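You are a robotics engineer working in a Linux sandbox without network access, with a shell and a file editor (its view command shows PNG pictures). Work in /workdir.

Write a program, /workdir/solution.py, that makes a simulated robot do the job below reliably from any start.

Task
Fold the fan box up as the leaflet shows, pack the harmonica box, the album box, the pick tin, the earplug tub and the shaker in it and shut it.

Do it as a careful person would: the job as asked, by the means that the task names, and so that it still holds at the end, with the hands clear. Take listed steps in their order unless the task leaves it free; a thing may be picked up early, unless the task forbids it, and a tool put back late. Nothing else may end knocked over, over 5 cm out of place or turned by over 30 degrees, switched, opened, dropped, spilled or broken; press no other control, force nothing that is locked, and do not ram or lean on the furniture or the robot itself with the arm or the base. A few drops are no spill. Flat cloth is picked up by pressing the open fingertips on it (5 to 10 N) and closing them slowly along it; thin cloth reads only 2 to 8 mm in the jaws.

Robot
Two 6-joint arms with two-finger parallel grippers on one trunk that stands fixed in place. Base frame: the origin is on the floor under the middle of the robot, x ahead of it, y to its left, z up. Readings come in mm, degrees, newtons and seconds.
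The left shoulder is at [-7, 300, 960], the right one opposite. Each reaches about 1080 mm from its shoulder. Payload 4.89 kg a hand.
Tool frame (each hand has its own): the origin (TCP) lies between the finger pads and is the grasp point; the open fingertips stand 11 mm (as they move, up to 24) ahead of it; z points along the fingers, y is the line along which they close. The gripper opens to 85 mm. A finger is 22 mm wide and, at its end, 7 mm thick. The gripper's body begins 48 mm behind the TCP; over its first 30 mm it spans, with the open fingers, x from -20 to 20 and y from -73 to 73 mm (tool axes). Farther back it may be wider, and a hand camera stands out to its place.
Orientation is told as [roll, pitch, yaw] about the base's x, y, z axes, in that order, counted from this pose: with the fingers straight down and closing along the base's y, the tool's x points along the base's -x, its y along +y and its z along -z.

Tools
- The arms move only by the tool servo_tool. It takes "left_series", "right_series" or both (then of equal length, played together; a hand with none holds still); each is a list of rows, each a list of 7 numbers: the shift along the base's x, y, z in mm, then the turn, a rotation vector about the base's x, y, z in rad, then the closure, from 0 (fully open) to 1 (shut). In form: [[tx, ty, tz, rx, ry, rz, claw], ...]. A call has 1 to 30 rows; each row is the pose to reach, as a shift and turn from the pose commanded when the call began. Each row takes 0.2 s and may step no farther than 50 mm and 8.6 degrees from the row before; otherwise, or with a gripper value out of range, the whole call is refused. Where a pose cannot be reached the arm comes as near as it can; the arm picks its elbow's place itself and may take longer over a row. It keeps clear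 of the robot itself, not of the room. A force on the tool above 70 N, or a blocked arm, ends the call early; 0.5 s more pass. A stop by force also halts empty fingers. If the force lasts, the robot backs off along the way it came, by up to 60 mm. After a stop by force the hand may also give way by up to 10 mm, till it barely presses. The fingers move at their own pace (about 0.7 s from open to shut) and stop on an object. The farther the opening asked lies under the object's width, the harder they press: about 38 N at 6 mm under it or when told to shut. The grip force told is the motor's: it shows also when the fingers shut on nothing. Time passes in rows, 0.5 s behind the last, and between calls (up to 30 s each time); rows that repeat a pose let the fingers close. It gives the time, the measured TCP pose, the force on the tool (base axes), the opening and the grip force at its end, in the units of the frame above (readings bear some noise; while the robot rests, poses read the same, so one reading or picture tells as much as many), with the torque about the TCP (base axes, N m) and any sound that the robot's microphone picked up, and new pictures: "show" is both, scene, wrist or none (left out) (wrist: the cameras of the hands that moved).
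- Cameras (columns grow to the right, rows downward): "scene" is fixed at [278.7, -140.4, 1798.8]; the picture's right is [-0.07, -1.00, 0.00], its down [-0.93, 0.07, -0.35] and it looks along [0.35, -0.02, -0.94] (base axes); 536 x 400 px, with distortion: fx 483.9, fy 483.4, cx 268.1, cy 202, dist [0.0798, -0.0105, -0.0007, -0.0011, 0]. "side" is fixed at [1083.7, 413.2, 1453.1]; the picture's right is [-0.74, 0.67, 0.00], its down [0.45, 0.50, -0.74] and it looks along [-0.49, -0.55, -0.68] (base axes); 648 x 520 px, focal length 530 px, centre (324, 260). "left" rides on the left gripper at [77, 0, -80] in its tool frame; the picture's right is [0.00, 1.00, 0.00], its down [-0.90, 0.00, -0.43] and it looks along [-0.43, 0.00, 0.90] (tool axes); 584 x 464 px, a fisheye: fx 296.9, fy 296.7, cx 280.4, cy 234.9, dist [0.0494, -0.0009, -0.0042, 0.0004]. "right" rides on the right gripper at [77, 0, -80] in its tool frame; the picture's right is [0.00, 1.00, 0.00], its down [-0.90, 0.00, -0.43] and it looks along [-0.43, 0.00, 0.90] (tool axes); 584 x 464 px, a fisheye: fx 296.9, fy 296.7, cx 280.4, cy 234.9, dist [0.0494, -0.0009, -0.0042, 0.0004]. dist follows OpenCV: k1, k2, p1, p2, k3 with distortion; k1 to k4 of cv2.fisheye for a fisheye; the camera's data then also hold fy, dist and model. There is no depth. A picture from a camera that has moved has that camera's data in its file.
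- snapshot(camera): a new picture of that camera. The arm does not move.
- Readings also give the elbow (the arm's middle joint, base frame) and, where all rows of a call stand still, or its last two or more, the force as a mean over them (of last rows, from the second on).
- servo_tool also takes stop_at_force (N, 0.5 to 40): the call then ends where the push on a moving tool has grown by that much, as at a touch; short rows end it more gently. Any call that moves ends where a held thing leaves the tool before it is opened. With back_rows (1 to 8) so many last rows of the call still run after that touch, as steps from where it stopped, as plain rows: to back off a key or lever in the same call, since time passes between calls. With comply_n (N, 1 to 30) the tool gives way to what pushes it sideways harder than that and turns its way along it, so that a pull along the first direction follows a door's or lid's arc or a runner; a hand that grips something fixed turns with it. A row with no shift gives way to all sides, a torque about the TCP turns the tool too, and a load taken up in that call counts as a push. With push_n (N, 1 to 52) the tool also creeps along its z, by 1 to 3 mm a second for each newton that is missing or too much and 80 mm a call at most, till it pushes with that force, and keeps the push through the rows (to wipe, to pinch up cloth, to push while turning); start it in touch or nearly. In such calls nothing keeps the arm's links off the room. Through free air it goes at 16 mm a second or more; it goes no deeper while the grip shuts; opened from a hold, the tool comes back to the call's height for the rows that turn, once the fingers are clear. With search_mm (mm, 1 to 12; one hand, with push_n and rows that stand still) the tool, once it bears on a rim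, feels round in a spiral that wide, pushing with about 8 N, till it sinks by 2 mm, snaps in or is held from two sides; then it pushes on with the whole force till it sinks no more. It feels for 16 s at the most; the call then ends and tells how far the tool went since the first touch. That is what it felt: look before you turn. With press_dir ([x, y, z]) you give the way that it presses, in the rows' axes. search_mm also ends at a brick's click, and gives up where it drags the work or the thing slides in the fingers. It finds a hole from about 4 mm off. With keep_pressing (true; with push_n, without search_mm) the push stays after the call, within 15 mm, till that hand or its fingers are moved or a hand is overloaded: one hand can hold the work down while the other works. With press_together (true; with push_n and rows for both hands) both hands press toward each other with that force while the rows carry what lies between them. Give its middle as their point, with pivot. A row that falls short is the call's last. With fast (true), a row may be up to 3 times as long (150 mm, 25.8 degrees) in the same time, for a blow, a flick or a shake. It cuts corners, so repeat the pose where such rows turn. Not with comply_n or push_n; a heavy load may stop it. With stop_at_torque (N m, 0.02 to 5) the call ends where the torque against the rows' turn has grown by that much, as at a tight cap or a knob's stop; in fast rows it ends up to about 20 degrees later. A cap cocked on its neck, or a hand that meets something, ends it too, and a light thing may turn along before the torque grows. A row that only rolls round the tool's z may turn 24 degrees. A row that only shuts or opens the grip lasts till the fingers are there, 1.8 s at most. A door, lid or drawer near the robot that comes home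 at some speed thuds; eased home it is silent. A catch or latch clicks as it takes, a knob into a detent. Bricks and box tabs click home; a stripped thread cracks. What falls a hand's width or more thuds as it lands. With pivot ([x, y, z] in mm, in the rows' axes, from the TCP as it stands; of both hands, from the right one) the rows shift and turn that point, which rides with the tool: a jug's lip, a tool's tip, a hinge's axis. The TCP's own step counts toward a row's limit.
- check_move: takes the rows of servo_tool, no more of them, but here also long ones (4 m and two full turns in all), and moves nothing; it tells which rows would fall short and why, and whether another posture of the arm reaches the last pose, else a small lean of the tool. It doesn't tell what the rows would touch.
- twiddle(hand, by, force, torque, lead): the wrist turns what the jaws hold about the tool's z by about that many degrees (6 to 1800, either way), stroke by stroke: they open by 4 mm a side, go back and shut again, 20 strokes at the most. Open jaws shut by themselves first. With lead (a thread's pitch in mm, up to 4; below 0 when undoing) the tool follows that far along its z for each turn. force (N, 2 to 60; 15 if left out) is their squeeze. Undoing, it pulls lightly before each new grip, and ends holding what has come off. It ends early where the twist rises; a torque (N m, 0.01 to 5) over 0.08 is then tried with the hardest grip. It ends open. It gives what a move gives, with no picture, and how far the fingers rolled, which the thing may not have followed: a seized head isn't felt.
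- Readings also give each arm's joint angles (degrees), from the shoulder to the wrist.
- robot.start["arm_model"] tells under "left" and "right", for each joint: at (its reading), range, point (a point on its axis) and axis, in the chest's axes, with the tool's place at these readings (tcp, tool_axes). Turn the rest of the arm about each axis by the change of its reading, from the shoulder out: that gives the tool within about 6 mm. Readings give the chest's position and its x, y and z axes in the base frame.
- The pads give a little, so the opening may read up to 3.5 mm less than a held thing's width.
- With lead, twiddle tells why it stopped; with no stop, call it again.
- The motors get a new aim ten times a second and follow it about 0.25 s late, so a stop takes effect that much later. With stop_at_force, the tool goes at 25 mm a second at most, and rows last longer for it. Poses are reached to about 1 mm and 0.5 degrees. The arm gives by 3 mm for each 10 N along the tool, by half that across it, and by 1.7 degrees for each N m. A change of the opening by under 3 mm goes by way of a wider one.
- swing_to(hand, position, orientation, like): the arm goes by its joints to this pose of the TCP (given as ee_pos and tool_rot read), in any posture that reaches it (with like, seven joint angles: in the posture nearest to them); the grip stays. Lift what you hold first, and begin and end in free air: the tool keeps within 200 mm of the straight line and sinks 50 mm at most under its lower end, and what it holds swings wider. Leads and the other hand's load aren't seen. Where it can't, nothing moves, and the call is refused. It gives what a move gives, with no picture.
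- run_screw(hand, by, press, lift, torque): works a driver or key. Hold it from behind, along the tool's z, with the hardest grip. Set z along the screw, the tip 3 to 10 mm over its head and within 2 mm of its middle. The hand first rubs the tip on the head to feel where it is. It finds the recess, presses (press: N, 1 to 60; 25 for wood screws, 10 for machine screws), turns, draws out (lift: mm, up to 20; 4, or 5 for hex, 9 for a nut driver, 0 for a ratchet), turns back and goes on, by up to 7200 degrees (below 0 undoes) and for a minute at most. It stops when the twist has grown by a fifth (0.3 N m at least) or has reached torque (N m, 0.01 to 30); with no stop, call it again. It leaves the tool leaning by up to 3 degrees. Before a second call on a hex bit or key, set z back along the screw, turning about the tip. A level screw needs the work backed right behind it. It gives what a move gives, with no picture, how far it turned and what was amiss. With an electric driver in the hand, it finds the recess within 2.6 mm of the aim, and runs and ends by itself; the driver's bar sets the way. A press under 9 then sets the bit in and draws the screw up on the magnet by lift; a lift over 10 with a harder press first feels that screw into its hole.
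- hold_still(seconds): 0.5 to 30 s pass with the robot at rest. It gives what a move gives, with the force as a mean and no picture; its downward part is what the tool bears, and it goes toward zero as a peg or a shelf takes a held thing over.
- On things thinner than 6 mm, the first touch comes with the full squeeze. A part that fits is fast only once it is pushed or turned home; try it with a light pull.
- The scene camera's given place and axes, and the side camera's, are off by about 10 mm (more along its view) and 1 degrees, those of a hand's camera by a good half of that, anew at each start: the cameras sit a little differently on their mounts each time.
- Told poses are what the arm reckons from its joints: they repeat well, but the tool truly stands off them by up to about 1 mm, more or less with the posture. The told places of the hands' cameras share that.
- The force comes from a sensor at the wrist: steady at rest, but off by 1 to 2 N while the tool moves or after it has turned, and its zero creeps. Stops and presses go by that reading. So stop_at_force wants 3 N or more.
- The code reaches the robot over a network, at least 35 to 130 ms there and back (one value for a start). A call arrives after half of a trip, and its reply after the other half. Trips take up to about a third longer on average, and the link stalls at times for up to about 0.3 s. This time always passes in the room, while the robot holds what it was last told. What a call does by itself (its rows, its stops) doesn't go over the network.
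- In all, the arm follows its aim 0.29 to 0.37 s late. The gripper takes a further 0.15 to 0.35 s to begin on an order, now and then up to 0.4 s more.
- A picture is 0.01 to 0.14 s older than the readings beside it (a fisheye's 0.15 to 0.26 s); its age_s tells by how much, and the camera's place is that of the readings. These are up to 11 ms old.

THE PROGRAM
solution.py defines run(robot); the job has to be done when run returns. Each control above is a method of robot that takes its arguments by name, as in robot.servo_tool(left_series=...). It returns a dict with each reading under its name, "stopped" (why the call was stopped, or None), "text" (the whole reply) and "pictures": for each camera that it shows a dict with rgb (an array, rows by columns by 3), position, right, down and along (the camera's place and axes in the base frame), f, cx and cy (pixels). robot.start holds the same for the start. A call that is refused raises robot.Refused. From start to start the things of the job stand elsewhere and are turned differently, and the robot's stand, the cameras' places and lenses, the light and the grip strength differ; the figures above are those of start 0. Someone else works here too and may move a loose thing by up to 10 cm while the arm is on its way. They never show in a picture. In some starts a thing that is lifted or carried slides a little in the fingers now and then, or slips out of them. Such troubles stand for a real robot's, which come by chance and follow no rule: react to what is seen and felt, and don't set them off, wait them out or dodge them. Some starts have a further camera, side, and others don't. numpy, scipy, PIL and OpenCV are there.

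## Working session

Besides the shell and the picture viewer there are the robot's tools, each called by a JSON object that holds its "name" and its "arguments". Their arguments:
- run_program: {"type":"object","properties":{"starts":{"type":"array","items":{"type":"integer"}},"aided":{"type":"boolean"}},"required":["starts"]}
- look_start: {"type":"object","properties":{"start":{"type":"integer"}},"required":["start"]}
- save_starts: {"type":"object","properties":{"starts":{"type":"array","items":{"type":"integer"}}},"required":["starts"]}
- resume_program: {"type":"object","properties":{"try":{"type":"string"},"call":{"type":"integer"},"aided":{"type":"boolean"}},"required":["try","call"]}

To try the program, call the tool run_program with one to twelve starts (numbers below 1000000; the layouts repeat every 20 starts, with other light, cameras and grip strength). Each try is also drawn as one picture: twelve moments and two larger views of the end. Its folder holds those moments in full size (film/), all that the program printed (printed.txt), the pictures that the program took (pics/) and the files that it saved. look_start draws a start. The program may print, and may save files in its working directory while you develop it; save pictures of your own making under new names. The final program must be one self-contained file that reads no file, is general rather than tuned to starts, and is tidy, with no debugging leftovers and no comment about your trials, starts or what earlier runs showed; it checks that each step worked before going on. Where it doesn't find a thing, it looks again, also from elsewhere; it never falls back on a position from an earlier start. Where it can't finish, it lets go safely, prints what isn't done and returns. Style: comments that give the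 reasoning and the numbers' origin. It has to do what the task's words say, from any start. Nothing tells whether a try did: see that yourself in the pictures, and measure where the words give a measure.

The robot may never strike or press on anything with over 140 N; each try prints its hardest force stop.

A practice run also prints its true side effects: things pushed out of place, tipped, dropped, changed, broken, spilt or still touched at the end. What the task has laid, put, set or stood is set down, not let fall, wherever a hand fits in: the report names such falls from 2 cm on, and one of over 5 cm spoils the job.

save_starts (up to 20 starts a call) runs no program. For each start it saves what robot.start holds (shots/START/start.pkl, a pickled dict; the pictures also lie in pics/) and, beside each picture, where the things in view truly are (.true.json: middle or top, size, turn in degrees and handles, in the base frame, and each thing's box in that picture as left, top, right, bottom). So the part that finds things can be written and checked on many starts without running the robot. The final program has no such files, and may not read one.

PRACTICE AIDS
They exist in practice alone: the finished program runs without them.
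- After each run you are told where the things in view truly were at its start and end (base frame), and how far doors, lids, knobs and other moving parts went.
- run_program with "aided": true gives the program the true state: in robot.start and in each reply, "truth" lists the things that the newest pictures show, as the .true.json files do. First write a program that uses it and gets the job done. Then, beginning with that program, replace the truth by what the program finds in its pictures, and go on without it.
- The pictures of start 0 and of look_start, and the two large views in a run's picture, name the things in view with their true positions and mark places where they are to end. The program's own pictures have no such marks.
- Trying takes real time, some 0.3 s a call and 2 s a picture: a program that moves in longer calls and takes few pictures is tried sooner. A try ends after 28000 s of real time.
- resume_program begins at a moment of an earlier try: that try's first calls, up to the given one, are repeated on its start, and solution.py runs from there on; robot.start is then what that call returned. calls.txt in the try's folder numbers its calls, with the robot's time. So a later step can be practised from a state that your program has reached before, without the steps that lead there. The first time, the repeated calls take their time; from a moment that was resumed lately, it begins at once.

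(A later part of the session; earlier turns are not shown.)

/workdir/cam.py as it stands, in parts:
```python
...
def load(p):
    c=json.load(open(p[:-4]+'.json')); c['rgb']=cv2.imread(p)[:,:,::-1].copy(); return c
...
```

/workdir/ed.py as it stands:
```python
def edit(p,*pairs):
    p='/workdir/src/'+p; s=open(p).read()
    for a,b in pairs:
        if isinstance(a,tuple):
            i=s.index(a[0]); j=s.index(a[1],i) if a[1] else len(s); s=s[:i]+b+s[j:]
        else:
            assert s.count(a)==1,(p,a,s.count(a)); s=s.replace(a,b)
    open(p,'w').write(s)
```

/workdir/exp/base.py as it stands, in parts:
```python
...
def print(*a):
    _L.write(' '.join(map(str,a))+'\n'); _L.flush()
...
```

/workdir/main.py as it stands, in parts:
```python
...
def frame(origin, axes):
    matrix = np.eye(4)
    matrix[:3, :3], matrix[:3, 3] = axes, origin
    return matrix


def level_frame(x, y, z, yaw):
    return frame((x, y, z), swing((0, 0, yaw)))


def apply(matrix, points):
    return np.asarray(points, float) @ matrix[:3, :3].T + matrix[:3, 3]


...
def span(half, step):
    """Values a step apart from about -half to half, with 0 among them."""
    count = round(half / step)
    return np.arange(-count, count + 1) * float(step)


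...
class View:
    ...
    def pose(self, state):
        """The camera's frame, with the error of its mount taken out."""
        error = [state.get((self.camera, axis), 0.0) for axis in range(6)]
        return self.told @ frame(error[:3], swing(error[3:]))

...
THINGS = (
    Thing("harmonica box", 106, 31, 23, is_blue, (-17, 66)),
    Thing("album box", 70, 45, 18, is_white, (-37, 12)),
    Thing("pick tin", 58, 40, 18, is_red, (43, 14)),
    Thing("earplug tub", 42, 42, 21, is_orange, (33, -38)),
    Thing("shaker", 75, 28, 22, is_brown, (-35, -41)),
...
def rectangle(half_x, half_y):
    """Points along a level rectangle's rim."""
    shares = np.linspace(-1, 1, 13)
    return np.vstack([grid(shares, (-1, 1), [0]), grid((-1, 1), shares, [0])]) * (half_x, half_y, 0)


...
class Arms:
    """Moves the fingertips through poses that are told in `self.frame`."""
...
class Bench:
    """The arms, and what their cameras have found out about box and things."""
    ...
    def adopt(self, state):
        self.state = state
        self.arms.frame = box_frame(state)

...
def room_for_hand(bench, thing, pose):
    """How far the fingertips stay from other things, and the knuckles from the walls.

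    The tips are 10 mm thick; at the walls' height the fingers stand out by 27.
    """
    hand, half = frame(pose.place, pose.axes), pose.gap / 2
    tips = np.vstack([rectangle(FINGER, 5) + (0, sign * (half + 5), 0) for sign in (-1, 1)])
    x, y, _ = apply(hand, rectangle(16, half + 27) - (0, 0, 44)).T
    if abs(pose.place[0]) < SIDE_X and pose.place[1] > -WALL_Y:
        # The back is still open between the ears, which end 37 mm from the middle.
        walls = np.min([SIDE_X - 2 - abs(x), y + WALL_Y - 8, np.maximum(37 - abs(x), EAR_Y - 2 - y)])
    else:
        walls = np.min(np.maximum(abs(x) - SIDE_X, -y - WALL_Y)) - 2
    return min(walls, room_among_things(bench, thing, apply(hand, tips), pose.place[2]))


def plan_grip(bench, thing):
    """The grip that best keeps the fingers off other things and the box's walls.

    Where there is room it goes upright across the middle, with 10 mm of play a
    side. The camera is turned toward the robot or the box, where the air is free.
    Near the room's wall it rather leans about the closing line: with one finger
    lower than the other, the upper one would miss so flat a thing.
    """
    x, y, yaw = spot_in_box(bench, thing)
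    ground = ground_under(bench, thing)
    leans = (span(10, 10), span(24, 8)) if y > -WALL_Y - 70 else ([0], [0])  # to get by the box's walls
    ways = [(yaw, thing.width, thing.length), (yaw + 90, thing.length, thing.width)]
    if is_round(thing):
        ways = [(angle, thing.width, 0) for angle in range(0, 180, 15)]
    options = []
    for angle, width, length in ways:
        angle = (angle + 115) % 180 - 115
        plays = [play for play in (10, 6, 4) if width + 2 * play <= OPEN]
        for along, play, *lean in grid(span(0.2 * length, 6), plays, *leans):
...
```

```bash
cd /workdir && cat > /tmp/e.py <<'E'
from ed import edit
edit('7_pack.py',
('span(24, 8)','span(16, 8)'),
('''    """How far the fingertips stay from other things, and the knuckles from the walls.
''','''    """How far the fingertips stay from other things, and tips and knuckles from the walls.
'''),
('''    x, y, _ = apply(hand, rectangle(16, half + 27) - (0, 0, 44)).T
''','''    x, y, _ = apply(hand, np.vstack([tips, rectangle(16, half + 27) - (0, 0, 44)])).T
'''))
E
python3 - < /tmp/e.py; ./build; awk 'length>120' main.py; sed -n '/^def room_for_thing/,/^def set_down/p' main.py; python3 - <<'E'
import pickle,numpy as np,time
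from main import *
V,M=pickle.load(open('runs/048_start57/views.pkl','rb'))
edge,end,st,sp,aims,cl=pickle.loads(M['pack'][1])
b=Bench.__new__(Bench); b.arms=Arms.__new__(Arms); b.edge,b.end=edge,end; b.adopt(st)
for th in THINGS:
    out=[]
    for y in (-160,-145,-135,-125,-118,-66,-60,-54,-48,-40,-30):
        b.spots={th:b.arms.frame@level_frame(-5,y,0,0)}; t=time.time()
        g=plan_grip(b,th); A=g.pose.axes
        out.append(f"{y}:{'L' if g.width>th.width else 'w'}{np.degrees(np.arcsin(A[2,1])):.0f}/{g.room:.0f}")
    print(th.name[:3],' '.join(out),f'{time.time()-t:.2f}s')
E
```

```text
def room_for_thing(bench, thing, x, y, yaw):
    """How far a thing lying there stays from the others, and from where wings and flap go."""
    points = apply(level_frame(x, y, 0, yaw), np.vstack([footprint(thing), footprint(thing) / 2]))
    walls = np.min((80, 82) - np.abs(points[:, :2] - (0, 8))) if in_box(x, y) else np.inf
    return min(walls, room_among_things(bench, thing, points))


def room_for_hand(bench, thing, pose):
    """How far the fingertips stay from other things, and tips and knuckles from the walls.

    The tips are 10 mm thick; at the walls' height the fingers stand out by 27.
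    """
    hand, half = frame(pose.place, pose.axes), pose.gap / 2
    tips = np.vstack([rectangle(FINGER, 5) + (0, sign * (half + 5), 0) for sign in (-1, 1)])
    x, y, _ = apply(hand, np.vstack([tips, rectangle(16, half + 27) - (0, 0, 44)])).T
    if abs(pose.place[0]) < SIDE_X and pose.place[1] > -WALL_Y:
        # The back is still open between the ears, which end 37 mm from the middle.
        walls = np.min([SIDE_X - 2 - abs(x), y + WALL_Y - 8, np.maximum(37 - abs(x), EAR_Y - 2 - y)])
    else:
        walls = np.min(np.maximum(abs(x) - SIDE_X, -y - WALL_Y)) - 2
    return min(walls, room_among_things(bench, thing, apply(hand, tips), pose.place[2]))


def plan_grip(bench, thing):
    """The grip that best keeps the fingers off other things and the box's walls.

    Where there is room it goes upright across the middle, with 10 mm of play a
    side. The camera is turned toward the robot or the box, where the air is free.
    Near the room's wall it rather leans about the closing line: with one finger
    lower than the other, the upper one would miss so flat a thing.
    """
    x, y, yaw = spot_in_box(bench, thing)
    ground = ground_under(bench, thing)
    leans = (span(10, 10), span(16, 8)) if y > -WALL_Y - 70 else ([0], [0])  # to get by the box's walls
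    ways = [(yaw, thing.width, thing.length), (yaw + 90, thing.length, thing.width)]
    if is_round(thing):
        ways = [(angle, thing.width, 0) for angle in range(0, 180, 15)]
    options = []
    for angle, width, length in ways:
        angle = (angle + 115) % 180 - 115
        plays = [play for play in (10, 6, 4) if width + 2 * play <= OPEN]
        for along, play, *lean in grid(span(0.2 * length, 6), plays, *leans):
            wish = Pose((*(x, y) + polar(along, angle), ground), tool(angle, lean), width + 2 * play)
            poses = [wish] if bench.clears_wall(wish) else [bench.off_wall(wish), bench.off_wall(wish, wish.axes[:, 1])]
            for pose in filter(bench.clears_wall, poses):
                dip = np.abs(pose.axes[2, :2]) @ (FINGER, pose.gap / 2 + 7)  # of a leaning hand's lowest corner
                room = room_for_hand(bench, thing, pose)
                # All is weighed against a millimetre of room. A wrist that leans
                # far along x costs reach and nears the leaflet.
                merit = (min(room, 3) + 0.25 * play - 0.08 * abs(along) - 0.08 * width
                         - 0.005 * abs(angle) - 0.7 * dip - 20 * pose.axes[0, 2] ** 2)
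                pose = at_height(pose, ground + max(GRIP_HEIGHT, dip + 1.5))
                options.append((merit, Grip(pose, width, along, room)))
    if not options:
        raise Trouble(f"the {thing.name} lies too near the wall")
    return max(options, key=lambda option: option[0])[1]


def plan_places(bench, thing, hand):
    """Where a thing is to end, and where this hand, told from its middle, sets it down.

    It ends at its own place or, if another has fallen there, at the nearest free
    one. A hand that leans or holds it lengthwise may have no room there; it sets
    the thing down, in the box or before it, where it can take it the usual way.
    """
    usual = Pose(np.zeros(3), tool(-90 * is_round(thing)), thing.width + RELEASE)

    def lack(place, poses, finger_room=-NUDGE):
        rooms = [room_for_hand(bench, thing, pose._replace(place=pose.place + (*place, 0))) for pose in poses]
        return max(0, 4 - room_for_thing(bench, thing, *place, 0), finger_room - min(rooms))

    def nearest(wish, places, *needs):
        """A millimetre of lacking room weighs as much as 40 of distance, two as 160."""
        return min(places, key=lambda place: np.hypot(*place - wish) + 40 * lack(place, *needs) ** 2)

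    inside = grid(span(60, 5), span(70, 5))
    goal = nearest(thing.place, inside, [usual], 2) if lack(thing.place, [usual]) else thing.place
    if lack(goal, [hand]) < lack(goal, [usual]) + 1:
        return goal, goal
    return goal, nearest(goal, np.vstack([inside, inside + (40, -230)]), [usual, hand], 9)


def pick_up(bench, thing):
    """Take a thing; give the grip if it is in the fingers, else None.

    It may have been moved, so the hand only goes down where it has just seen it.
    """
    arms = bench.arms
    # The front wall hides too much of the things on its other side to measure them.
    nearby = [other for other in THINGS if lies_in_box(bench, other) == lies_in_box(bench, thing)]
    for attempt in range(2 * TRIES):
        hover = at_height(plan_grip(bench, thing).pose, 90)
        arms.go(RIGHT, arms.raised(RIGHT, 90), hover, rest=2)
        view = arms.view(RIGHT)
        if not (thing in bench.note_things(view, nearby) or attempt and bench.note_things(view, [thing], True)):
            bench.seek([thing])
        grip = plan_grip(bench, thing)
        if np.linalg.norm(grip.pose.place[:2] - hover.place[:2]) < 15:
            break
    x, y, _ = grip.pose.place
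    if grip.room < 0 and not in_box(x, y) and in_box(x, y + 50):
        # It has fallen close before the front wall: the box makes way.
        slide_box(bench, RIGHT, Pose((0, DOUBLE_WALL_Y, 38), tool()), OVER_BOX, bench.state["x"], bench.state["y"] + 40)
        return None
    arms.go(RIGHT, at_height(grip.pose, 90), at_height(grip.pose, 60), rest=0)
    # An early touch may be on something that the thing lies on or leans against.
    if not arms.go(RIGHT, grip.pose, step=5, stop_at_force=5):
        arms.go(RIGHT, arms.aim(RIGHT, (0, 0, 3)))
    # The lower tip is kept at its height up to the thing's width. 8 mm under its
    # thinnest side gives the full squeeze, however it lies.
    sink = abs(grip.pose.axes[2, 1]) * (grip.pose.gap - grip.width) / 2
    closed = arms.to_tcp(arms.aim(RIGHT, (0, 0, -sink))._replace(gap=grip.width))._replace(gap=thing.height - 8)
    arms.go(RIGHT, arms.to_tip(closed), rest=4)
    if arms.holds(RIGHT) and arms.measured(RIGHT).gap < grip.width + 5:
        return grip
    arms.grip(RIGHT, grip.pose.gap)
    return None


def set_down(arms, height):
har -160:w0/9 -145:w8/4 -135:w16/4 -125:w16/-6 -118:w16/-13 -66:w-16/-10 -60:w-16/-4 -54:w-16/2 -48:w-8/1 -40:w0/2 -30:w0/6 0.19s
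alb -160:w0/6 -145:L0/30 -135:L0/20 -125:L0/10 -118:L0/3 -66:L0/7 -60:L0/13 -54:L0/16 -48:L0/16 -40:L0/16 -30:w0/3 0.16s
pic -160:w0/4 -145:L0/30 -135:L0/20 -125:L0/10 -118:L0/3 -66:L0/7 -60:L0/13 -54:L0/18 -48:L0/18 -40:L0/18 -30:w0/6 0.16s
ear -160:w0/3 -145:w0/4 -135:w0/6 -125:w0/10 -118:w0/3 -66:w0/7 -60:w0/13 -54:w0/4 -48:w0/10 -40:w0/6 -30:w0/6 0.28s
sha -160:w0/10 -145:w0/1 -135:L0/20 -125:L0/10 -118:L0/3 -66:L0/7 -60:L0/13 -54:L0/16 -48:w-8/2 -40:w0/4 -30:w0/8 0.13s
```

```bash
cd /workdir && ./build && cmp solution.py main.py && wc solution.py && python3 -c "import ast;ast.parse(open('solution.py').read())" && grep -n "open(\|imwrite\|truth\|pickle\|np.save" solution.py | head
```

```text
 1521  9570 72918 solution.py
```

```bash
cd /workdir && sed -n 1,420p solution.py
```

```text
"""Fold the fan box as its leaflet shows, pack five things in it and shut it.

Lengths are in mm, angles in degrees, forces in N. Most places are told in the
box frame: its origin lies on the table under the middle of the box's floor,
x points away from the robot, y from the front wall toward the lid, z up.
A hand's place is that of its fingertips, since they do the folding.
"""
import re
from collections import namedtuple

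import cv2
import numpy as np
from scipy.spatial.transform import Rotation

LEFT, RIGHT = HANDS = ("left", "right")
OTHER = {LEFT: RIGHT, RIGHT: LEFT}
NEAR, FAR = -1, 1    # the sign of x
FRONT, BACK = -1, 1  # the sign of y


class Trouble(Exception):
    """A step did not work, and trying it again did not help."""


# ------------------------------------------------------------------ geometry

def turn(axis, degrees):
    return Rotation.from_euler(axis, degrees, degrees=True).as_matrix()


def swing(vector):
    """The rotation matrix of a rotation vector in degrees."""
    return cv2.Rodrigues(np.radians(np.asarray(vector, float)))[0]


def frame(origin, axes):
    matrix = np.eye(4)
    matrix[:3, :3], matrix[:3, 3] = axes, origin
    return matrix


def level_frame(x, y, z, yaw):
    return frame((x, y, z), swing((0, 0, yaw)))


def apply(matrix, points):
    return np.asarray(points, float) @ matrix[:3, :3].T + matrix[:3, 3]


def unit(vectors):
    return vectors / (np.linalg.norm(vectors, axis=-1, keepdims=True) + 1e-9)


def polar(radius, degrees):
    return radius * np.array([np.cos(np.radians(degrees)), np.sin(np.radians(degrees))])


def span(half, step):
    """Values a step apart from about -half to half, with 0 among them."""
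    count = round(half / step)
    return np.arange(-count, count + 1) * float(step)


def grid(*axes):
    return np.stack(np.meshgrid(*axes, indexing="ij"), -1).reshape(-1, len(axes))


def ramp(values, zero, one):
    return np.clip((values - zero) / (one - zero), 0, 1)


# --------------------------------------------------------------- the fan box
# Sizes were measured in rectified hand-camera pictures of the flat blank.

CARD = 2.8                     # thickness
SIDE_X, SIDE_HEIGHT = 91.5, 48.0
EAR_Y = 93.2
WALL_Y = 96.6                  # creases of the front and the back wall
TOP_Y, INNER_Y, FRONT_END = 144.4, 151.1, 197.5
DOUBLE_WALL_Y = -93.3          # the middle of the rolled-over front wall
LID_Y = 144.8
WING_X, WING_DEPTH = 86.7, 39.8
FLAP_Y, FLAP_DEPTH = 327.5, 38.5
TABLE_Z = 740.0                # a desk's usual height; the survey measures it


class Panel:
    """A convex piece of the blank that hangs by a crease on its parent.

    The crease lies `offset` from the origin along `outward`; a positive angle
    folds the panel up. All is told for the blank lying flat.
    """

    def __init__(self, parent, outward, offset, outline):
        self.parent = parent
        self.outward = np.array([*outward, 0.0])
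        self.crease = self.outward * offset + (0, 0, CARD / 2)
        corners = cv2.convexHull(np.float32(outline))[:, 0].astype(float)
        corners = np.c_[corners, np.full(len(corners), CARD / 2)]
        sides = np.roll(corners, -1, 0) - corners
        normals = unit(np.cross(sides, (0, 0, 1)))
        # The panel as half spaces, planes @ point <= limits, to cast rays at.
        self.planes = np.vstack([normals, (0, 0, 1), (0, 0, -1)])
        self.limits = np.r_[np.sum(normals * corners, 1), CARD, 0]
        # Points 5 mm apart along the rim, each with its outward normal.
        counts = np.maximum(np.linalg.norm(sides, axis=1) // 5, 1).astype(int)
        shares = np.concatenate([(np.arange(n) + 0.5) / n for n in counts])
        self.rim = np.repeat(corners, counts, 0) + np.repeat(sides, counts, 0) * shares[:, None]
        self.normals = np.repeat(normals, counts, 0)

    def fold(self, angle):
        axes = swing(np.cross(self.outward, (0, 0, 1)) * angle)
        return frame(self.crease - axes @ self.crease, axes)


def cut_blank():
    """All panels by name, each after its parent."""
    def across(*half):
        return [(sign * x, y) for x, y in half for sign in (NEAR, FAR)]

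    flap_end = FLAP_Y + FLAP_DEPTH
    panels = {
        "floor": Panel(None, (0, 1), 0, across((SIDE_X, -WALL_Y), (SIDE_X, WALL_Y))),
        "front wall": Panel("floor", (0, -1), WALL_Y, across((SIDE_X, -WALL_Y), (SIDE_X, -TOP_Y))),
        "wall top": Panel("front wall", (0, -1), TOP_Y, across((88.5, -TOP_Y), (88.5, -INNER_Y))),
        "inner wall": Panel("wall top", (0, -1), INNER_Y, across((88.5, -INNER_Y), (85.7, -FRONT_END))),
        "back wall": Panel("floor", (0, 1), WALL_Y, across((SIDE_X, WALL_Y), (SIDE_X, LID_Y))),
        "lid": Panel("back wall", (0, 1), LID_Y, across((WING_X, LID_Y), (WING_X, FLAP_Y))),
        "flap": Panel("lid", (0, 1), FLAP_Y, across((81.5, FLAP_Y), (76.8, 347), (70, flap_end))),
    }
    top, tip = SIDE_X + SIDE_HEIGHT, WING_X + WING_DEPTH
    side = [(SIDE_X, -94.5), (top, -94.5), (top, 94.5), (SIDE_X, 94.5)]
    wing = [(WING_X, 150.5), (102, 156), (113, 168.5), (121.5, 183), (tip, 196), (tip, 304), (WING_X, 319.5)]
    tab = [(34, -FRONT_END), (66, -FRONT_END), (64, -200.3), (36, -200.3)]
    for x in (NEAR, FAR):
        panels["side", x] = Panel("floor", (x, 0), SIDE_X, np.multiply(side, (x, 1)))
        panels["wing", x] = Panel("lid", (x, 0), WING_X, np.multiply(wing, (x, 1)))
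        panels["tab", x] = Panel("inner wall", (0, -1), FRONT_END, np.multiply(tab, (x, 1)))
        for y, end in ((FRONT, 153.5), (BACK, 148)):
            ear = [(94, EAR_Y), (137.5, EAR_Y), (137.5, end - 18), (127.5, end), (94, end)]
            panels["ear", x, y] = Panel(("side", x), (0, y), EAR_Y, np.multiply(ear, (x, y)))
    return panels


PANELS = cut_blank()
PLACE_KEYS = ("x", "y", "z", "yaw")


def box_frame(state):
    """A state maps PLACE_KEYS, the creases and the camera errors to numbers."""
    return level_frame(*(state[key] for key in PLACE_KEYS))


def panel_frames(state):
    frames = {None: box_frame(state)}
    for name, panel in PANELS.items():
        angle = state.get(name)
        frames[name] = frames[panel.parent] @ panel.fold(angle) if angle else frames[panel.parent]
    return frames


def first_hit(frames, eye, targets):
    """Where rays first meet the box: 0 at the eye, 1 at the target, inf if never."""
    nearest = np.full(len(targets), np.inf)
    for name, panel in PANELS.items():
        inverse = np.linalg.inv(frames[name])
        start = apply(inverse, eye)
        rates = (apply(inverse, targets) - start) @ panel.planes.T + 1e-12
        times = (panel.limits - panel.planes @ start) / rates
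        enter = np.where(rates < 0, times, 0).max(1)
        leave = np.where(rates > 0, times, np.inf).min(1)
        nearest = np.where(enter < leave, np.minimum(nearest, enter), nearest)
    return nearest


def silhouette(frames, eye):
    """The points of the box that stand out against the background from the eye.

    Gives their panels' numbers, their places on the flat blank, and in the base
    frame the direction of their edge and that toward the background. Slits
    under 6 mm are left out: they show shadow, not the table.
    """
    owners, flat, world, along = [], [], [], []
    for number, (name, panel) in enumerate(PANELS.items()):
        for face in (-CARD / 2, CARD / 2):
            owners.append(np.full(len(panel.rim), number))
            flat.append(panel.rim + (0, 0, face))
            world.append(apply(frames[name], flat[-1]))
            along.append(np.cross(panel.normals, (0, 0, 1)) @ frames[name][:3, :3].T)
    owners, flat, world, along = map(np.concatenate, (owners, flat, world, along))
    across = unit(np.cross(along, world - eye))
    free = {by: np.isinf(first_hit(frames, eye, world + by * across)) for by in (-6, -0.1, 0.1, 6)}
    sign = 1 * (free[0.1] & free[6]) - 1 * (free[-0.1] & free[-6])
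    keep = sign != 0
    return owners[keep], flat[keep], along[keep], (across * sign[:, None])[keep]


def in_world(frames, owners, flat):
    matrices = np.array([frames[name] for name in PANELS])[owners]
    return np.einsum("nij,nj->ni", matrices[:, :3, :3], flat) + matrices[:, :3, 3]


# ------------------------------------------------------------------ pictures

def sample(image, pixels):
    """The image's values at (column, row) pairs; 0 outside it."""
    flat = np.float32(np.clip(pixels, -9, 9999)).reshape(-1, 2)
    padded = np.pad(flat, ((0, 1024 - len(flat) % 1024), (0, 0))).reshape(-1, 1024, 2)
    values = cv2.remap(image, padded, None, cv2.INTER_LINEAR)
    return values.ravel()[:len(flat)].reshape(np.shape(pixels)[:-1])


def log_colours(rgb):
    """Red over green, green over blue, and green; 6 is added so that grain in black has no colour."""
    red, green, blue = cv2.split(np.log(cv2.GaussianBlur(rgb, (0, 0), 0.8) + 6))
    return red - green, green - blue, green


class View:
    """A picture with its camera, and what its colours tell.

    Cast and brightness differ from picture to picture, so each colour is taken
    as a log ratio to the green table top in the same picture: `warm` for red
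    over green, `yellow` for green over blue, `light` for green alone. Card then
    reads about (0.37, 0.11, 0.2), and the table spreads by 0.06 about zero.
    """

    def __init__(self, camera, picture):
        self.camera, self.lens = camera, picture
        self.told = frame(picture["position"],
                          np.transpose([picture[key] for key in ("right", "down", "along")]))
        rgb = np.float32(picture["rgb"])
        warm, yellow, light = log_colours(rgb)
        greenish = (warm < -0.03) & (yellow > -0.03) & (yellow - warm > 0.22) & (light > 3.9)
        if greenish.sum() < 500:
            greenish = warm <= np.percentile(warm, 1)
        green = np.median(rgb[greenish], axis=0)
        # Overexposure cuts off red first. White then loses the picture's cast;
        # card stays yellower than the table, and its red is made up from its green.
        self.bright, cut_off = rgb[..., 0] > 205, rgb[..., 0] > 245
        yellowish = rgb[..., 1] / green[1] > rgb[..., 2] / green[2]
        self.glare = ~yellowish & (rgb.min(2) > np.where(cut_off, 180, 210))
        card_red = 1.45 * green[0] * rgb[..., 1] / green[1]
        rgb[..., 0] = np.maximum(rgb[..., 0], card_red * (cut_off & yellowish))
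        self.warm, self.yellow, self.light = (part - np.median(part[greenish]) for part in log_colours(rgb))
        lit = ramp(self.light, -1.5, -1.1) * ~self.glare
        self.table = lit * ramp(np.hypot(self.warm, 0.6 * self.yellow), 0.2, 0.12)
        self.card = ramp(self.light, -1.1, -0.8) * ramp(self.warm, 0.22, 0.3) * ramp(self.yellow, -0.06, 0.02)
        # Linear in the table's share of a pixel: 1 on the table, 0 on card of
        # any brightness. Its steepest rise is the edge, to a fraction of a pixel.
        self.share = (card_red - rgb[..., 0]) / (0.45 * green[0])
        # A cut edge shows the card's flutes as a row of small dark holes.
        holes = cv2.morphologyEx(self.light, cv2.MORPH_BLACKHAT, np.ones((9, 9)))
        self.flutes = cv2.GaussianBlur(ramp(holes, 0.1, 0.5) * ramp(self.light + holes, -1.0, -0.7), (0, 0), 1.5)

    def pose(self, state):
        """The camera's frame, with the error of its mount taken out."""
        error = [state.get((self.camera, axis), 0.0) for axis in range(6)]
        return self.told @ frame(error[:3], swing(error[3:]))

    def eye(self, state):
        return self.pose(state)[:3, 3]

    def project(self, state, points):
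        """Pixels of base-frame points, by OpenCV's fisheye model."""
        x, y, z = np.moveaxis(apply(np.linalg.inv(self.pose(state)), points), -1, 0)
        radius = np.hypot(x, y) + 1e-9
        angle = np.arctan2(radius, z)
        scale = angle * np.polyval([*self.lens["dist"][::-1], 1], np.minimum(angle, 1.6) ** 2) / radius
        return np.stack([self.lens["f"] * x * scale + self.lens["cx"],
                         self.lens["fy"] * y * scale + self.lens["cy"]], -1)


# ----------------------------------------------------------- finding the box

Edges = namedtuple("Edges", "view owners flat normals pixels missed")


def match_edges(view, state, reach):
    """Look up to `reach` pixels across the box's outline for card next to table.

    `missed` counts the points where the picture plainly says otherwise. Points
    behind the fingers or in front of the room's floor count neither way.
    """
    frames = panel_frames(state)
    owners, flat, along, outward = silhouette(frames, view.eye(state))
    world = in_world(frames, owners, flat)
    pixels = view.project(state, world)
    tangents = unit(view.project(state, world + along) - pixels)
    normals = tangents[:, ::-1] * (1, -1)
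    normals *= np.sign(np.sum(normals * (view.project(state, world + outward) - pixels), 1))[:, None]
    steps = span(reach, 0.5)

    def profile(image, ahead):
        line = pixels[:, None] + normals[:, None] * (steps + ahead)[:, None]
        return np.mean([sample(image, line + tangents[:, None] * by) for by in (-1.5, 0, 1.5)], 0)

    # The dark cut edge of the card may be 6 pixels wide; card lies behind it.
    inside = np.maximum(profile(view.card, -3), profile(view.card, -8))
    plausible = (profile(view.table, 3) > 0.6) & (profile(view.table, -3) < 0.4) & (inside > 0.5)
    rise = np.maximum(profile(view.share, 0.75) - profile(view.share, -0.75), 0)
    best = np.argmax(rise * plausible, 1)
    weights = rise ** 2 * (np.abs(steps - steps[best, None]) <= 1.5) + 1e-9
    offsets = weights @ steps / weights.sum(1)
    found = (rise * plausible).max(1) > 0.08
    missed = ~found & (sample(view.table, pixels - 4 * normals) > 0.6)
    pixels = pixels + normals * offsets[:, None]
    return Edges(view, owners[found], flat[found], normals[found], pixels[found], missed.sum())


def edge_errors(matches, state):
    frames = panel_frames(state)
    return np.concatenate([
        np.sum((m.view.project(state, in_world(frames, m.owners, m.flat)) - m.pixels) * m.normals, 1)
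        for m in matches])


Fit = namedtuple("Fit", "state count share")


def fit_outline(views, state, spreads, reaches=(12, 6, 3)):
    """Adjust the state's entries named in `spreads` till the outline fits.

    Each spread says how far that entry may be off. Gauss-Newton steps with
    Cauchy weights keep stray edges from counting. The fit tells how many
    points of the outline, and what share of them, agree within 1.5 pixels.
    """
    keys, scales = list(spreads), np.array(list(spreads.values()), float)
    start = np.array([state.get(key, 0.0) for key in keys])

    def changed(change):
        return {**state, **dict(zip(keys, start + change * scales))}

    change = np.zeros(len(keys))
    for reach in reaches:
        matches = [match_edges(view, changed(change), reach) for view in views]
        errors = edge_errors(matches, changed(change))
        slopes = np.transpose([edge_errors(matches, changed(change + 0.01 * nudge)) - errors
                               for nudge in np.eye(len(keys))]) / 0.01
        for _ in range(8):
            weighted = slopes.T / (1 + (4 * errors / reach) ** 2)
            step = np.linalg.solve(weighted @ slopes + np.eye(len(keys)), -weighted @ errors - change)
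            change, errors = change + step, errors + slopes @ step
    count = int(np.sum(np.abs(errors) < 1.5))
    return Fit(changed(change), count, count / (len(errors) + sum(m.missed for m in matches) + 1))


def rim_score(view, state, inner, outer):
    """Gains where card lies just inside a rim and table outside; loses at table inside."""
    inner, outer = view.project(state, inner), view.project(state, outer)
    return np.sum(sample(view.card, inner) * sample(view.table, outer) - sample(view.table, inner), -1)


def rims(frames, outward, names=PANELS):
    return np.vstack([apply(frames[name], PANELS[name].rim + outward * PANELS[name].normals) for name in names])


def search_box(views, state, distance, degrees):
    """Try places and turns round the given one, coarse to fine; give the best."""
    frames = panel_frames({**state, "x": 0, "y": 0, "z": 0, "yaw": 0})
    for step in (24, 8, 3):
        depth = max(0.7 * step, 4)
        pairs = np.array([rims(frames, by)[::6] for by in (-depth, depth)])
        places = grid(span(distance, step), span(distance, step), [0]) + box_frame(state)[:3, 3]
        # 0.22 degrees move the blank's ends, 260 mm from its middle, by 1 mm.
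        yaws = state["yaw"] + span(degrees, 0.22 * step)
        scores = np.array([
            sum(rim_score(view, state, *(pairs @ turn("z", yaw).T)[:, None] + places[:, None]) for view in views)
            for yaw in yaws])
        yaw, place = np.unravel_index(scores.argmax(), scores.shape)
        state = {**state, "x": places[place, 0], "y": places[place, 1], "yaw": yaws[yaw]}
        distance, degrees = 1.4 * step, 0.35 * step
    return state


def fold_angle(view, state, name, lowest, highest):
    """The angle of a crease at which outline and cut edges fit the picture best."""
    panel, eye = PANELS[name], view.eye(state)
    cut = panel.normals @ panel.outward > -0.9
    # A panel that hangs on this one unfolded turns with it.
    names = [name] + [other for other in PANELS if PANELS[other].parent == name and not state.get(other)]

    def score(angle):
        frames = panel_frames({**state, name: angle})
        rim = apply(frames[name], panel.rim[cut])
        facing = np.sum(panel.normals[cut] @ frames[name][:3, :3].T * unit(eye - rim), 1)
        flutes = sample(view.flutes, view.project(state, rim)) @ (facing > 0.2)
        return 3 * flutes + rim_score(view, state, rims(frames, -3, names), rims(frames, 3, names))

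    return max(np.arange(lowest, highest + 1, 2.0), key=score)


def table_corner(views, state):
    """The base-frame x of the table's near edge and y of its right end."""
    xs, ys = state["x"] + span(350, 2), state["y"] + span(850, 2)
    points = grid(xs, ys, [state["z"]]).reshape(len(xs), len(ys), 3)
    green = np.max([sample(view.table, view.project(state, points)) for view in views], 0)
    # 8 mm of wood frame the green.
    return [places[np.argmax(shares > 0.3 * shares.max())] - 8
            for places, shares in ((xs, green.mean(1)), (ys, green.mean(0)))]


# -------------------------------------------------------- finding the things

def is_white(view):
    return (view.warm > 0.14) & (view.warm + view.yellow < 0.34) & (view.light > -0.15) | view.glare


def is_blue(view):
    return (view.warm + view.yellow < 0.1 * view.light - 0.2) & (view.warm < 0.12) & (view.yellow < -0.25)


def is_red(view):
    return (view.warm - view.yellow > 0.7) & (view.yellow > -0.22)


def is_orange(view):
    """Card in shade comes near it; where the picture is bright, it pales."""
    return ((view.warm + view.yellow + 0.8 * view.light > 0.85) & (view.warm > 0.47) & (view.yellow > 0.12)
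            | view.bright & (view.warm > 0.25) & (view.yellow > 0.17))
```

{"name": "run_program", "arguments": {"starts": [70,71,72,73,74,75,76,77,78,79,80,81], "aided": false}}

```text
start 70: the program ran to its end; ended at 675 s after 299 calls; force stops 0; side effects: none; picture: runs/053_start70/film.png
truly, at the start (base frame, mm): fan box middle [634.0, 1.0, 741.0], turned 1.0 degrees; harmonica box middle [597.0, -315.0, 751.0], turned -119.0 degrees; fan box inside top [634.0, 3.0, 743.0], turned 1.0 degrees; album box middle [694.0, -497.0, 749.0], turned -117.0 degrees; pick tin middle [502.0, -379.0, 749.0], turned 108.0 degrees; earplug tub middle [581.0, -446.0, 750.0], turned 134.0 degrees; shaker middle [755.0, -304.0, 751.0], turned 110.0 degrees; fan box left side middle [518.0, 0.0, 741.0], turned to 0.0 degrees (shut 90.0, open 0.0); fan box left back ear middle [517.0, 120.0, 741.0], turned to 0.0 degrees (shut 90.0, open 0.0); fan box back wall middle [633.0, 122.0, 741.0], turned to -0.0 degrees (shut 90.0, open 0.0); fan box left front ear middle [520.0, -122.0, 741.0], turned to -0.0 degrees (shut 90.0, open 0.0); fan box front wall middle [636.0, -119.0, 741.0], turned to -0.0 degrees (shut 90.0, open 0.0); fan box right side middle [750.0, 3.0, 741.0], turned to 0.0 degrees (shut 90.0, open 0.0); fan box left lid wing middle [525.0, 240.0, 741.0], turned to 0.0 degrees (shut 90.0, open 0.0); fan box wall top middle [636.0, -147.0, 741.0], turned to -0.0 degrees (shut 90.0, open 0.0); fan box right back ear middle [748.0, 123.0, 741.0], turned to 0.0 degrees (shut 90.0, open 0.0)
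truly, at the end (base frame, mm): fan box middle [577.0, -32.0, 741.0], turned 0.0 degrees; harmonica box middle [561.0, 39.0, 754.0], turned 178.0 degrees; fan box inside top [577.0, -30.0, 743.0], turned 0.0 degrees; album box middle [542.0, -19.0, 752.0], turned 180.0 degrees; pick tin middle [621.0, -18.0, 752.0], turned 180.0 degrees; earplug tub middle [610.0, -71.0, 753.0], turned 44.0 degrees; shaker middle [544.0, -71.0, 754.0], turned 179.0 degrees; fan box wall top middle [576.0, -125.0, 790.0], turned to 85.0 degrees (shut 90.0, open 0.0); fan box front wall middle [576.0, -129.0, 766.0], turned to 89.4 degrees (shut 90.0, open 0.0); fan box inner wall middle [576.0, -121.0, 766.0], turned to 94.1 degrees (shut 90.0, open 0.0); fan box lid flap middle [576.0, -118.0, 764.0], turned to 87.5 degrees (shut 90.0, open 0.0); fan box left front ear middle [514.0, -125.0, 766.0], turned to 89.6 degrees (shut 90.0, open 0.0); fan box right front ear middle [639.0, -125.0, 766.0], turned to 89.6 degrees (shut 90.0, open 0.0); fan box lid middle [577.0, -26.0, 787.0], turned to 92.5 degrees (shut 90.0, open 0.0); fan box left back ear middle [512.0, 62.0, 766.0], turned to 89.5 degrees (shut 90.0, open 0.0); fan box back wall middle [577.0, 65.0, 766.0], turned to 89.2 degrees (shut 90.0, open 0.0)
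truly, parts that move: fan box left side turns from 90 (shut) to 0 (open) degrees: 0 at the start, 0 to 158.8 on the way, 89.3 at the end; fan box left back ear turns from 90 (shut) to 0 (open) degrees: 0 at the start, -72.1 to 163.5 on the way, 89.5 at the end; fan box back wall turns from 90 (shut) to 0 (open) degrees: -0 at the start, -0.2 to 90.6 on the way, 89.2 at the end; fan box left front ear turns from 90 (shut) to 0 (open) degrees: -0 at the start, -72.1 to 163.1 on the way, 89.6 at the end; fan box front wall turns from 90 (shut) to 0 (open) degrees: -0 at the start, -0.1 to 90.7 on the way, 89.4 at the end; fan box right side turns from 90 (shut) to 0 (open) degrees: 0 at the start, 0 to 156.4 on the way, 89.3 at the end; fan box left lid wing turns from 90 (shut) to 0 (open) degrees: 0 at the start, -0.1 to 161.5 on the way, 93.4 at the end; fan box wall top turns from 90 (shut) to 0 (open) degrees: -0 at the start, -0 to 91.5 on the way, 85 at the end
The fan box is folded, packed and shut.

start 71: the program ran to its end; ended at 685 s after 305 calls; force stops 0; side effects: none; picture: runs/053_start71/film.png
truly, at the start (base frame, mm): fan box middle [668.0, 19.0, 741.0], turned -8.0 degrees; harmonica box middle [602.0, -483.0, 751.0], turned 93.0 degrees; fan box inside top [668.0, 21.0, 743.0], turned -8.0 degrees; album box middle [708.0, -403.0, 749.0], turned -12.0 degrees; pick tin middle [654.0, -278.0, 749.0], turned 100.0 degrees; earplug tub middle [622.0, -375.0, 750.0], turned 64.0 degrees; shaker middle [745.0, -316.0, 751.0], turned 178.0 degrees; fan box left side middle [553.0, 35.0, 741.0], turned to 0.0 degrees (shut 90.0, open 0.0); fan box back wall middle [684.0, 138.0, 741.0], turned to -0.0 degrees (shut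 90.0, open 0.0); fan box left back ear middle [570.0, 154.0, 741.0], turned to 0.0 degrees (shut 90.0, open 0.0); fan box right side middle [782.0, 3.0, 741.0], turned to 0.0 degrees (shut 90.0, open 0.0); fan box front wall middle [651.0, -101.0, 741.0], turned to -0.0 degrees (shut 90.0, open 0.0); fan box right back ear middle [799.0, 122.0, 741.0], turned to 0.0 degrees (shut 90.0, open 0.0); fan box left front ear middle [537.0, -87.0, 741.0], turned to -0.0 degrees (shut 90.0, open 0.0); fan box wall top middle [648.0, -128.0, 741.0], turned to -0.0 degrees (shut 90.0, open 0.0); fan box inner wall middle [644.0, -155.0, 741.0], turned to 0.0 degrees (shut 90.0, open 0.0)
truly, at the end (base frame, mm): fan box middle [627.0, -35.0, 741.0], turned -1.0 degrees; harmonica box middle [612.0, 35.0, 754.0], turned 178.0 degrees; fan box inside top [627.0, -33.0, 743.0], turned -1.0 degrees; album box middle [593.0, -20.0, 752.0], turned -1.0 degrees; pick tin middle [671.0, -20.0, 752.0], turned 179.0 degrees; earplug tub middle [660.0, -74.0, 753.0], turned -26.0 degrees; shaker middle [594.0, -74.0, 754.0], turned 179.0 degrees; fan box wall top middle [626.0, -128.0, 790.0], turned to 84.3 degrees (shut 90.0, open 0.0); fan box front wall middle [626.0, -132.0, 766.0], turned to 89.4 degrees (shut 90.0, open 0.0); fan box inner wall middle [626.0, -125.0, 767.0], turned to 94.8 degrees (shut 90.0, open 0.0); fan box lid flap middle [626.0, -121.0, 765.0], turned to 87.3 degrees (shut 90.0, open 0.0); fan box left front ear middle [563.0, -127.0, 766.0], turned to 89.6 degrees (shut 90.0, open 0.0); fan box right front ear middle [688.0, -129.0, 766.0], turned to 89.6 degrees (shut 90.0, open 0.0); fan box lid middle [627.0, -29.0, 787.0], turned to 92.7 degrees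 (shut 90.0, open 0.0); fan box left back ear middle [563.0, 59.0, 766.0], turned to 89.5 degrees (shut 90.0, open 0.0); fan box back wall middle [628.0, 62.0, 766.0], turned to 88.9 degrees (shut 90.0, open 0.0)
truly, parts that move: fan box left side turns from 90 (shut) to 0 (open) degrees: 0 at the start, 0 to 158.3 on the way, 89.2 at the end; fan box back wall turns from 90 (shut) to 0 (open) degrees: -0 at the start, -0.4 to 90.6 on the way, 88.9 at the end; fan box left back ear turns from 90 (shut) to 0 (open) degrees: 0 at the start, -70.5 to 162.2 on the way, 89.5 at the end; fan box right side turns from 90 (shut) to 0 (open) degrees: 0 at the start, 0 to 155.3 on the way, 89.2 at the end; fan box front wall turns from 90 (shut) to 0 (open) degrees: -0 at the start, -0.1 to 91.3 on the way, 89.4 at the end; fan box right back ear turns from 90 (shut) to 0 (open) degrees: 0 at the start, -60.4 to 163.5 on the way, 89.6 at the end; fan box left front ear turns from 90 (shut) to 0 (open) degrees: -0 at the start, -70.5 to 164.6 on the way, 89.6 at the end; fan box wall top turns from 90 (shut) to 0 (open) degrees: -0 at the start, -0 to 90.6 on the way, 84.3 at the end
The fan box is folded, packed and shut.

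start 72: the program ran to its end; ended at 671 s after 297 calls; force stops 0; side effects: none; picture: runs/053_start72/film.png
truly, at the start (base frame, mm): fan box middle [789.0, -48.0, 741.0], turned -8.0 degrees; harmonica box middle [849.0, -438.0, 751.0], turned 178.0 degrees; fan box inside top [789.0, -46.0, 743.0], turned -8.0 degrees; album box middle [754.0, -318.0, 749.0], turned 85.0 degrees; pick tin middle [672.0, -298.0, 749.0], turned -51.0 degrees; earplug tub middle [858.0, -294.0, 750.0], turned -162.0 degrees; shaker middle [715.0, -450.0, 751.0], turned 136.0 degrees; fan box left back ear middle [692.0, 88.0, 741.0], turned to 0.0 degrees (shut 90.0, open 0.0); fan box left side middle [675.0, -31.0, 741.0], turned to 0.0 degrees (shut 90.0, open 0.0); fan box back wall middle [806.0, 72.0, 741.0], turned to -0.0 degrees (shut 90.0, open 0.0); fan box left lid wing middle [719.0, 204.0, 741.0], turned to 0.0 degrees (shut 90.0, open 0.0); fan box left front ear middle [657.0, -153.0, 741.0], turned to -0.0 degrees (shut 90.0, open 0.0); fan box lid middle [823.0, 186.0, 741.0], turned to 0.0 degrees (shut 90.0, open 0.0); fan box front wall middle [772.0, -168.0, 741.0], turned to -0.0 degrees (shut 90.0, open 0.0); fan box wall top middle [768.0, -195.0, 741.0], turned to -0.0 degrees (shut 90.0, open 0.0); fan box right back ear middle [921.0, 54.0, 741.0], turned to 0.0 degrees (shut 90.0, open 0.0)
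truly, at the end (base frame, mm): fan box middle [711.0, -30.0, 741.0], turned -1.0 degrees; harmonica box middle [696.0, 38.0, 754.0], turned 179.0 degrees; fan box inside top [711.0, -29.0, 743.0], turned -1.0 degrees; album box middle [674.0, -16.0, 752.0], turned 179.0 degrees; pick tin middle [755.0, -15.0, 752.0], turned -1.0 degrees; earplug tub middle [745.0, -70.0, 753.0], turned 108.0 degrees; shaker middle [676.0, -69.0, 754.0], turned 179.0 degrees; fan box wall top middle [710.0, -124.0, 790.0], turned to 84.3 degrees (shut 90.0, open 0.0); fan box front wall middle [710.0, -127.0, 766.0], turned to 89.4 degrees (shut 90.0, open 0.0); fan box inner wall middle [710.0, -120.0, 767.0], turned to 94.8 degrees (shut 90.0, open 0.0); fan box lid flap middle [710.0, -116.0, 764.0], turned to 86.4 degrees (shut 90.0, open 0.0); fan box right front ear middle [773.0, -124.0, 766.0], turned to 89.6 degrees (shut 90.0, open 0.0); fan box left front ear middle [648.0, -123.0, 766.0], turned to 89.6 degrees (shut 90.0, open 0.0); fan box lid middle [711.0, -24.0, 787.0], turned to 93.4 degrees (shut 90.0, open 0.0); fan box left back ear middle [647.0, 64.0, 766.0], turned to 89.5 degrees (shut 90.0, open 0.0); fan box back wall middle [712.0, 67.0, 766.0], turned to 88.2 degrees (shut 90.0, open 0.0)
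truly, parts that move: fan box left back ear turns from 90 (shut) to 0 (open) degrees: 0 at the start, -71.3 to 162.9 on the way, 89.5 at the end; fan box left side turns from 90 (shut) to 0 (open) degrees: 0 at the start, 0 to 158.5 on the way, 89.2 at the end; fan box back wall turns from 90 (shut) to 0 (open) degrees: -0 at the start, -0.2 to 90.6 on the way, 88.2 at the end; fan box left lid wing turns from 90 (shut) to 0 (open) degrees: 0 at the start, -0.8 to 161.3 on the way, 93.7 at the end; fan box left front ear turns from 90 (shut) to 0 (open) degrees: -0 at the start, -71.3 to 165.1 on the way, 89.6 at the end; fan box lid turns from 90 (shut) to 0 (open) degrees: 0 at the start, -0.9 to 93.4 on the way, 93.4 at the end; fan box front wall turns from 90 (shut) to 0 (open) degrees: -0 at the start, -0.1 to 91.2 on the way, 89.4 at the end; fan box wall top turns from 90 (shut) to 0 (open) degrees: -0 at the start, -0 to 90.3 on the way, 84.3 at the end
The fan box is folded, packed and shut.

start 73: the program ran to its end; ended at 663 s after 289 calls; force stops 0; side effects: none; picture: runs/053_start73/film.png
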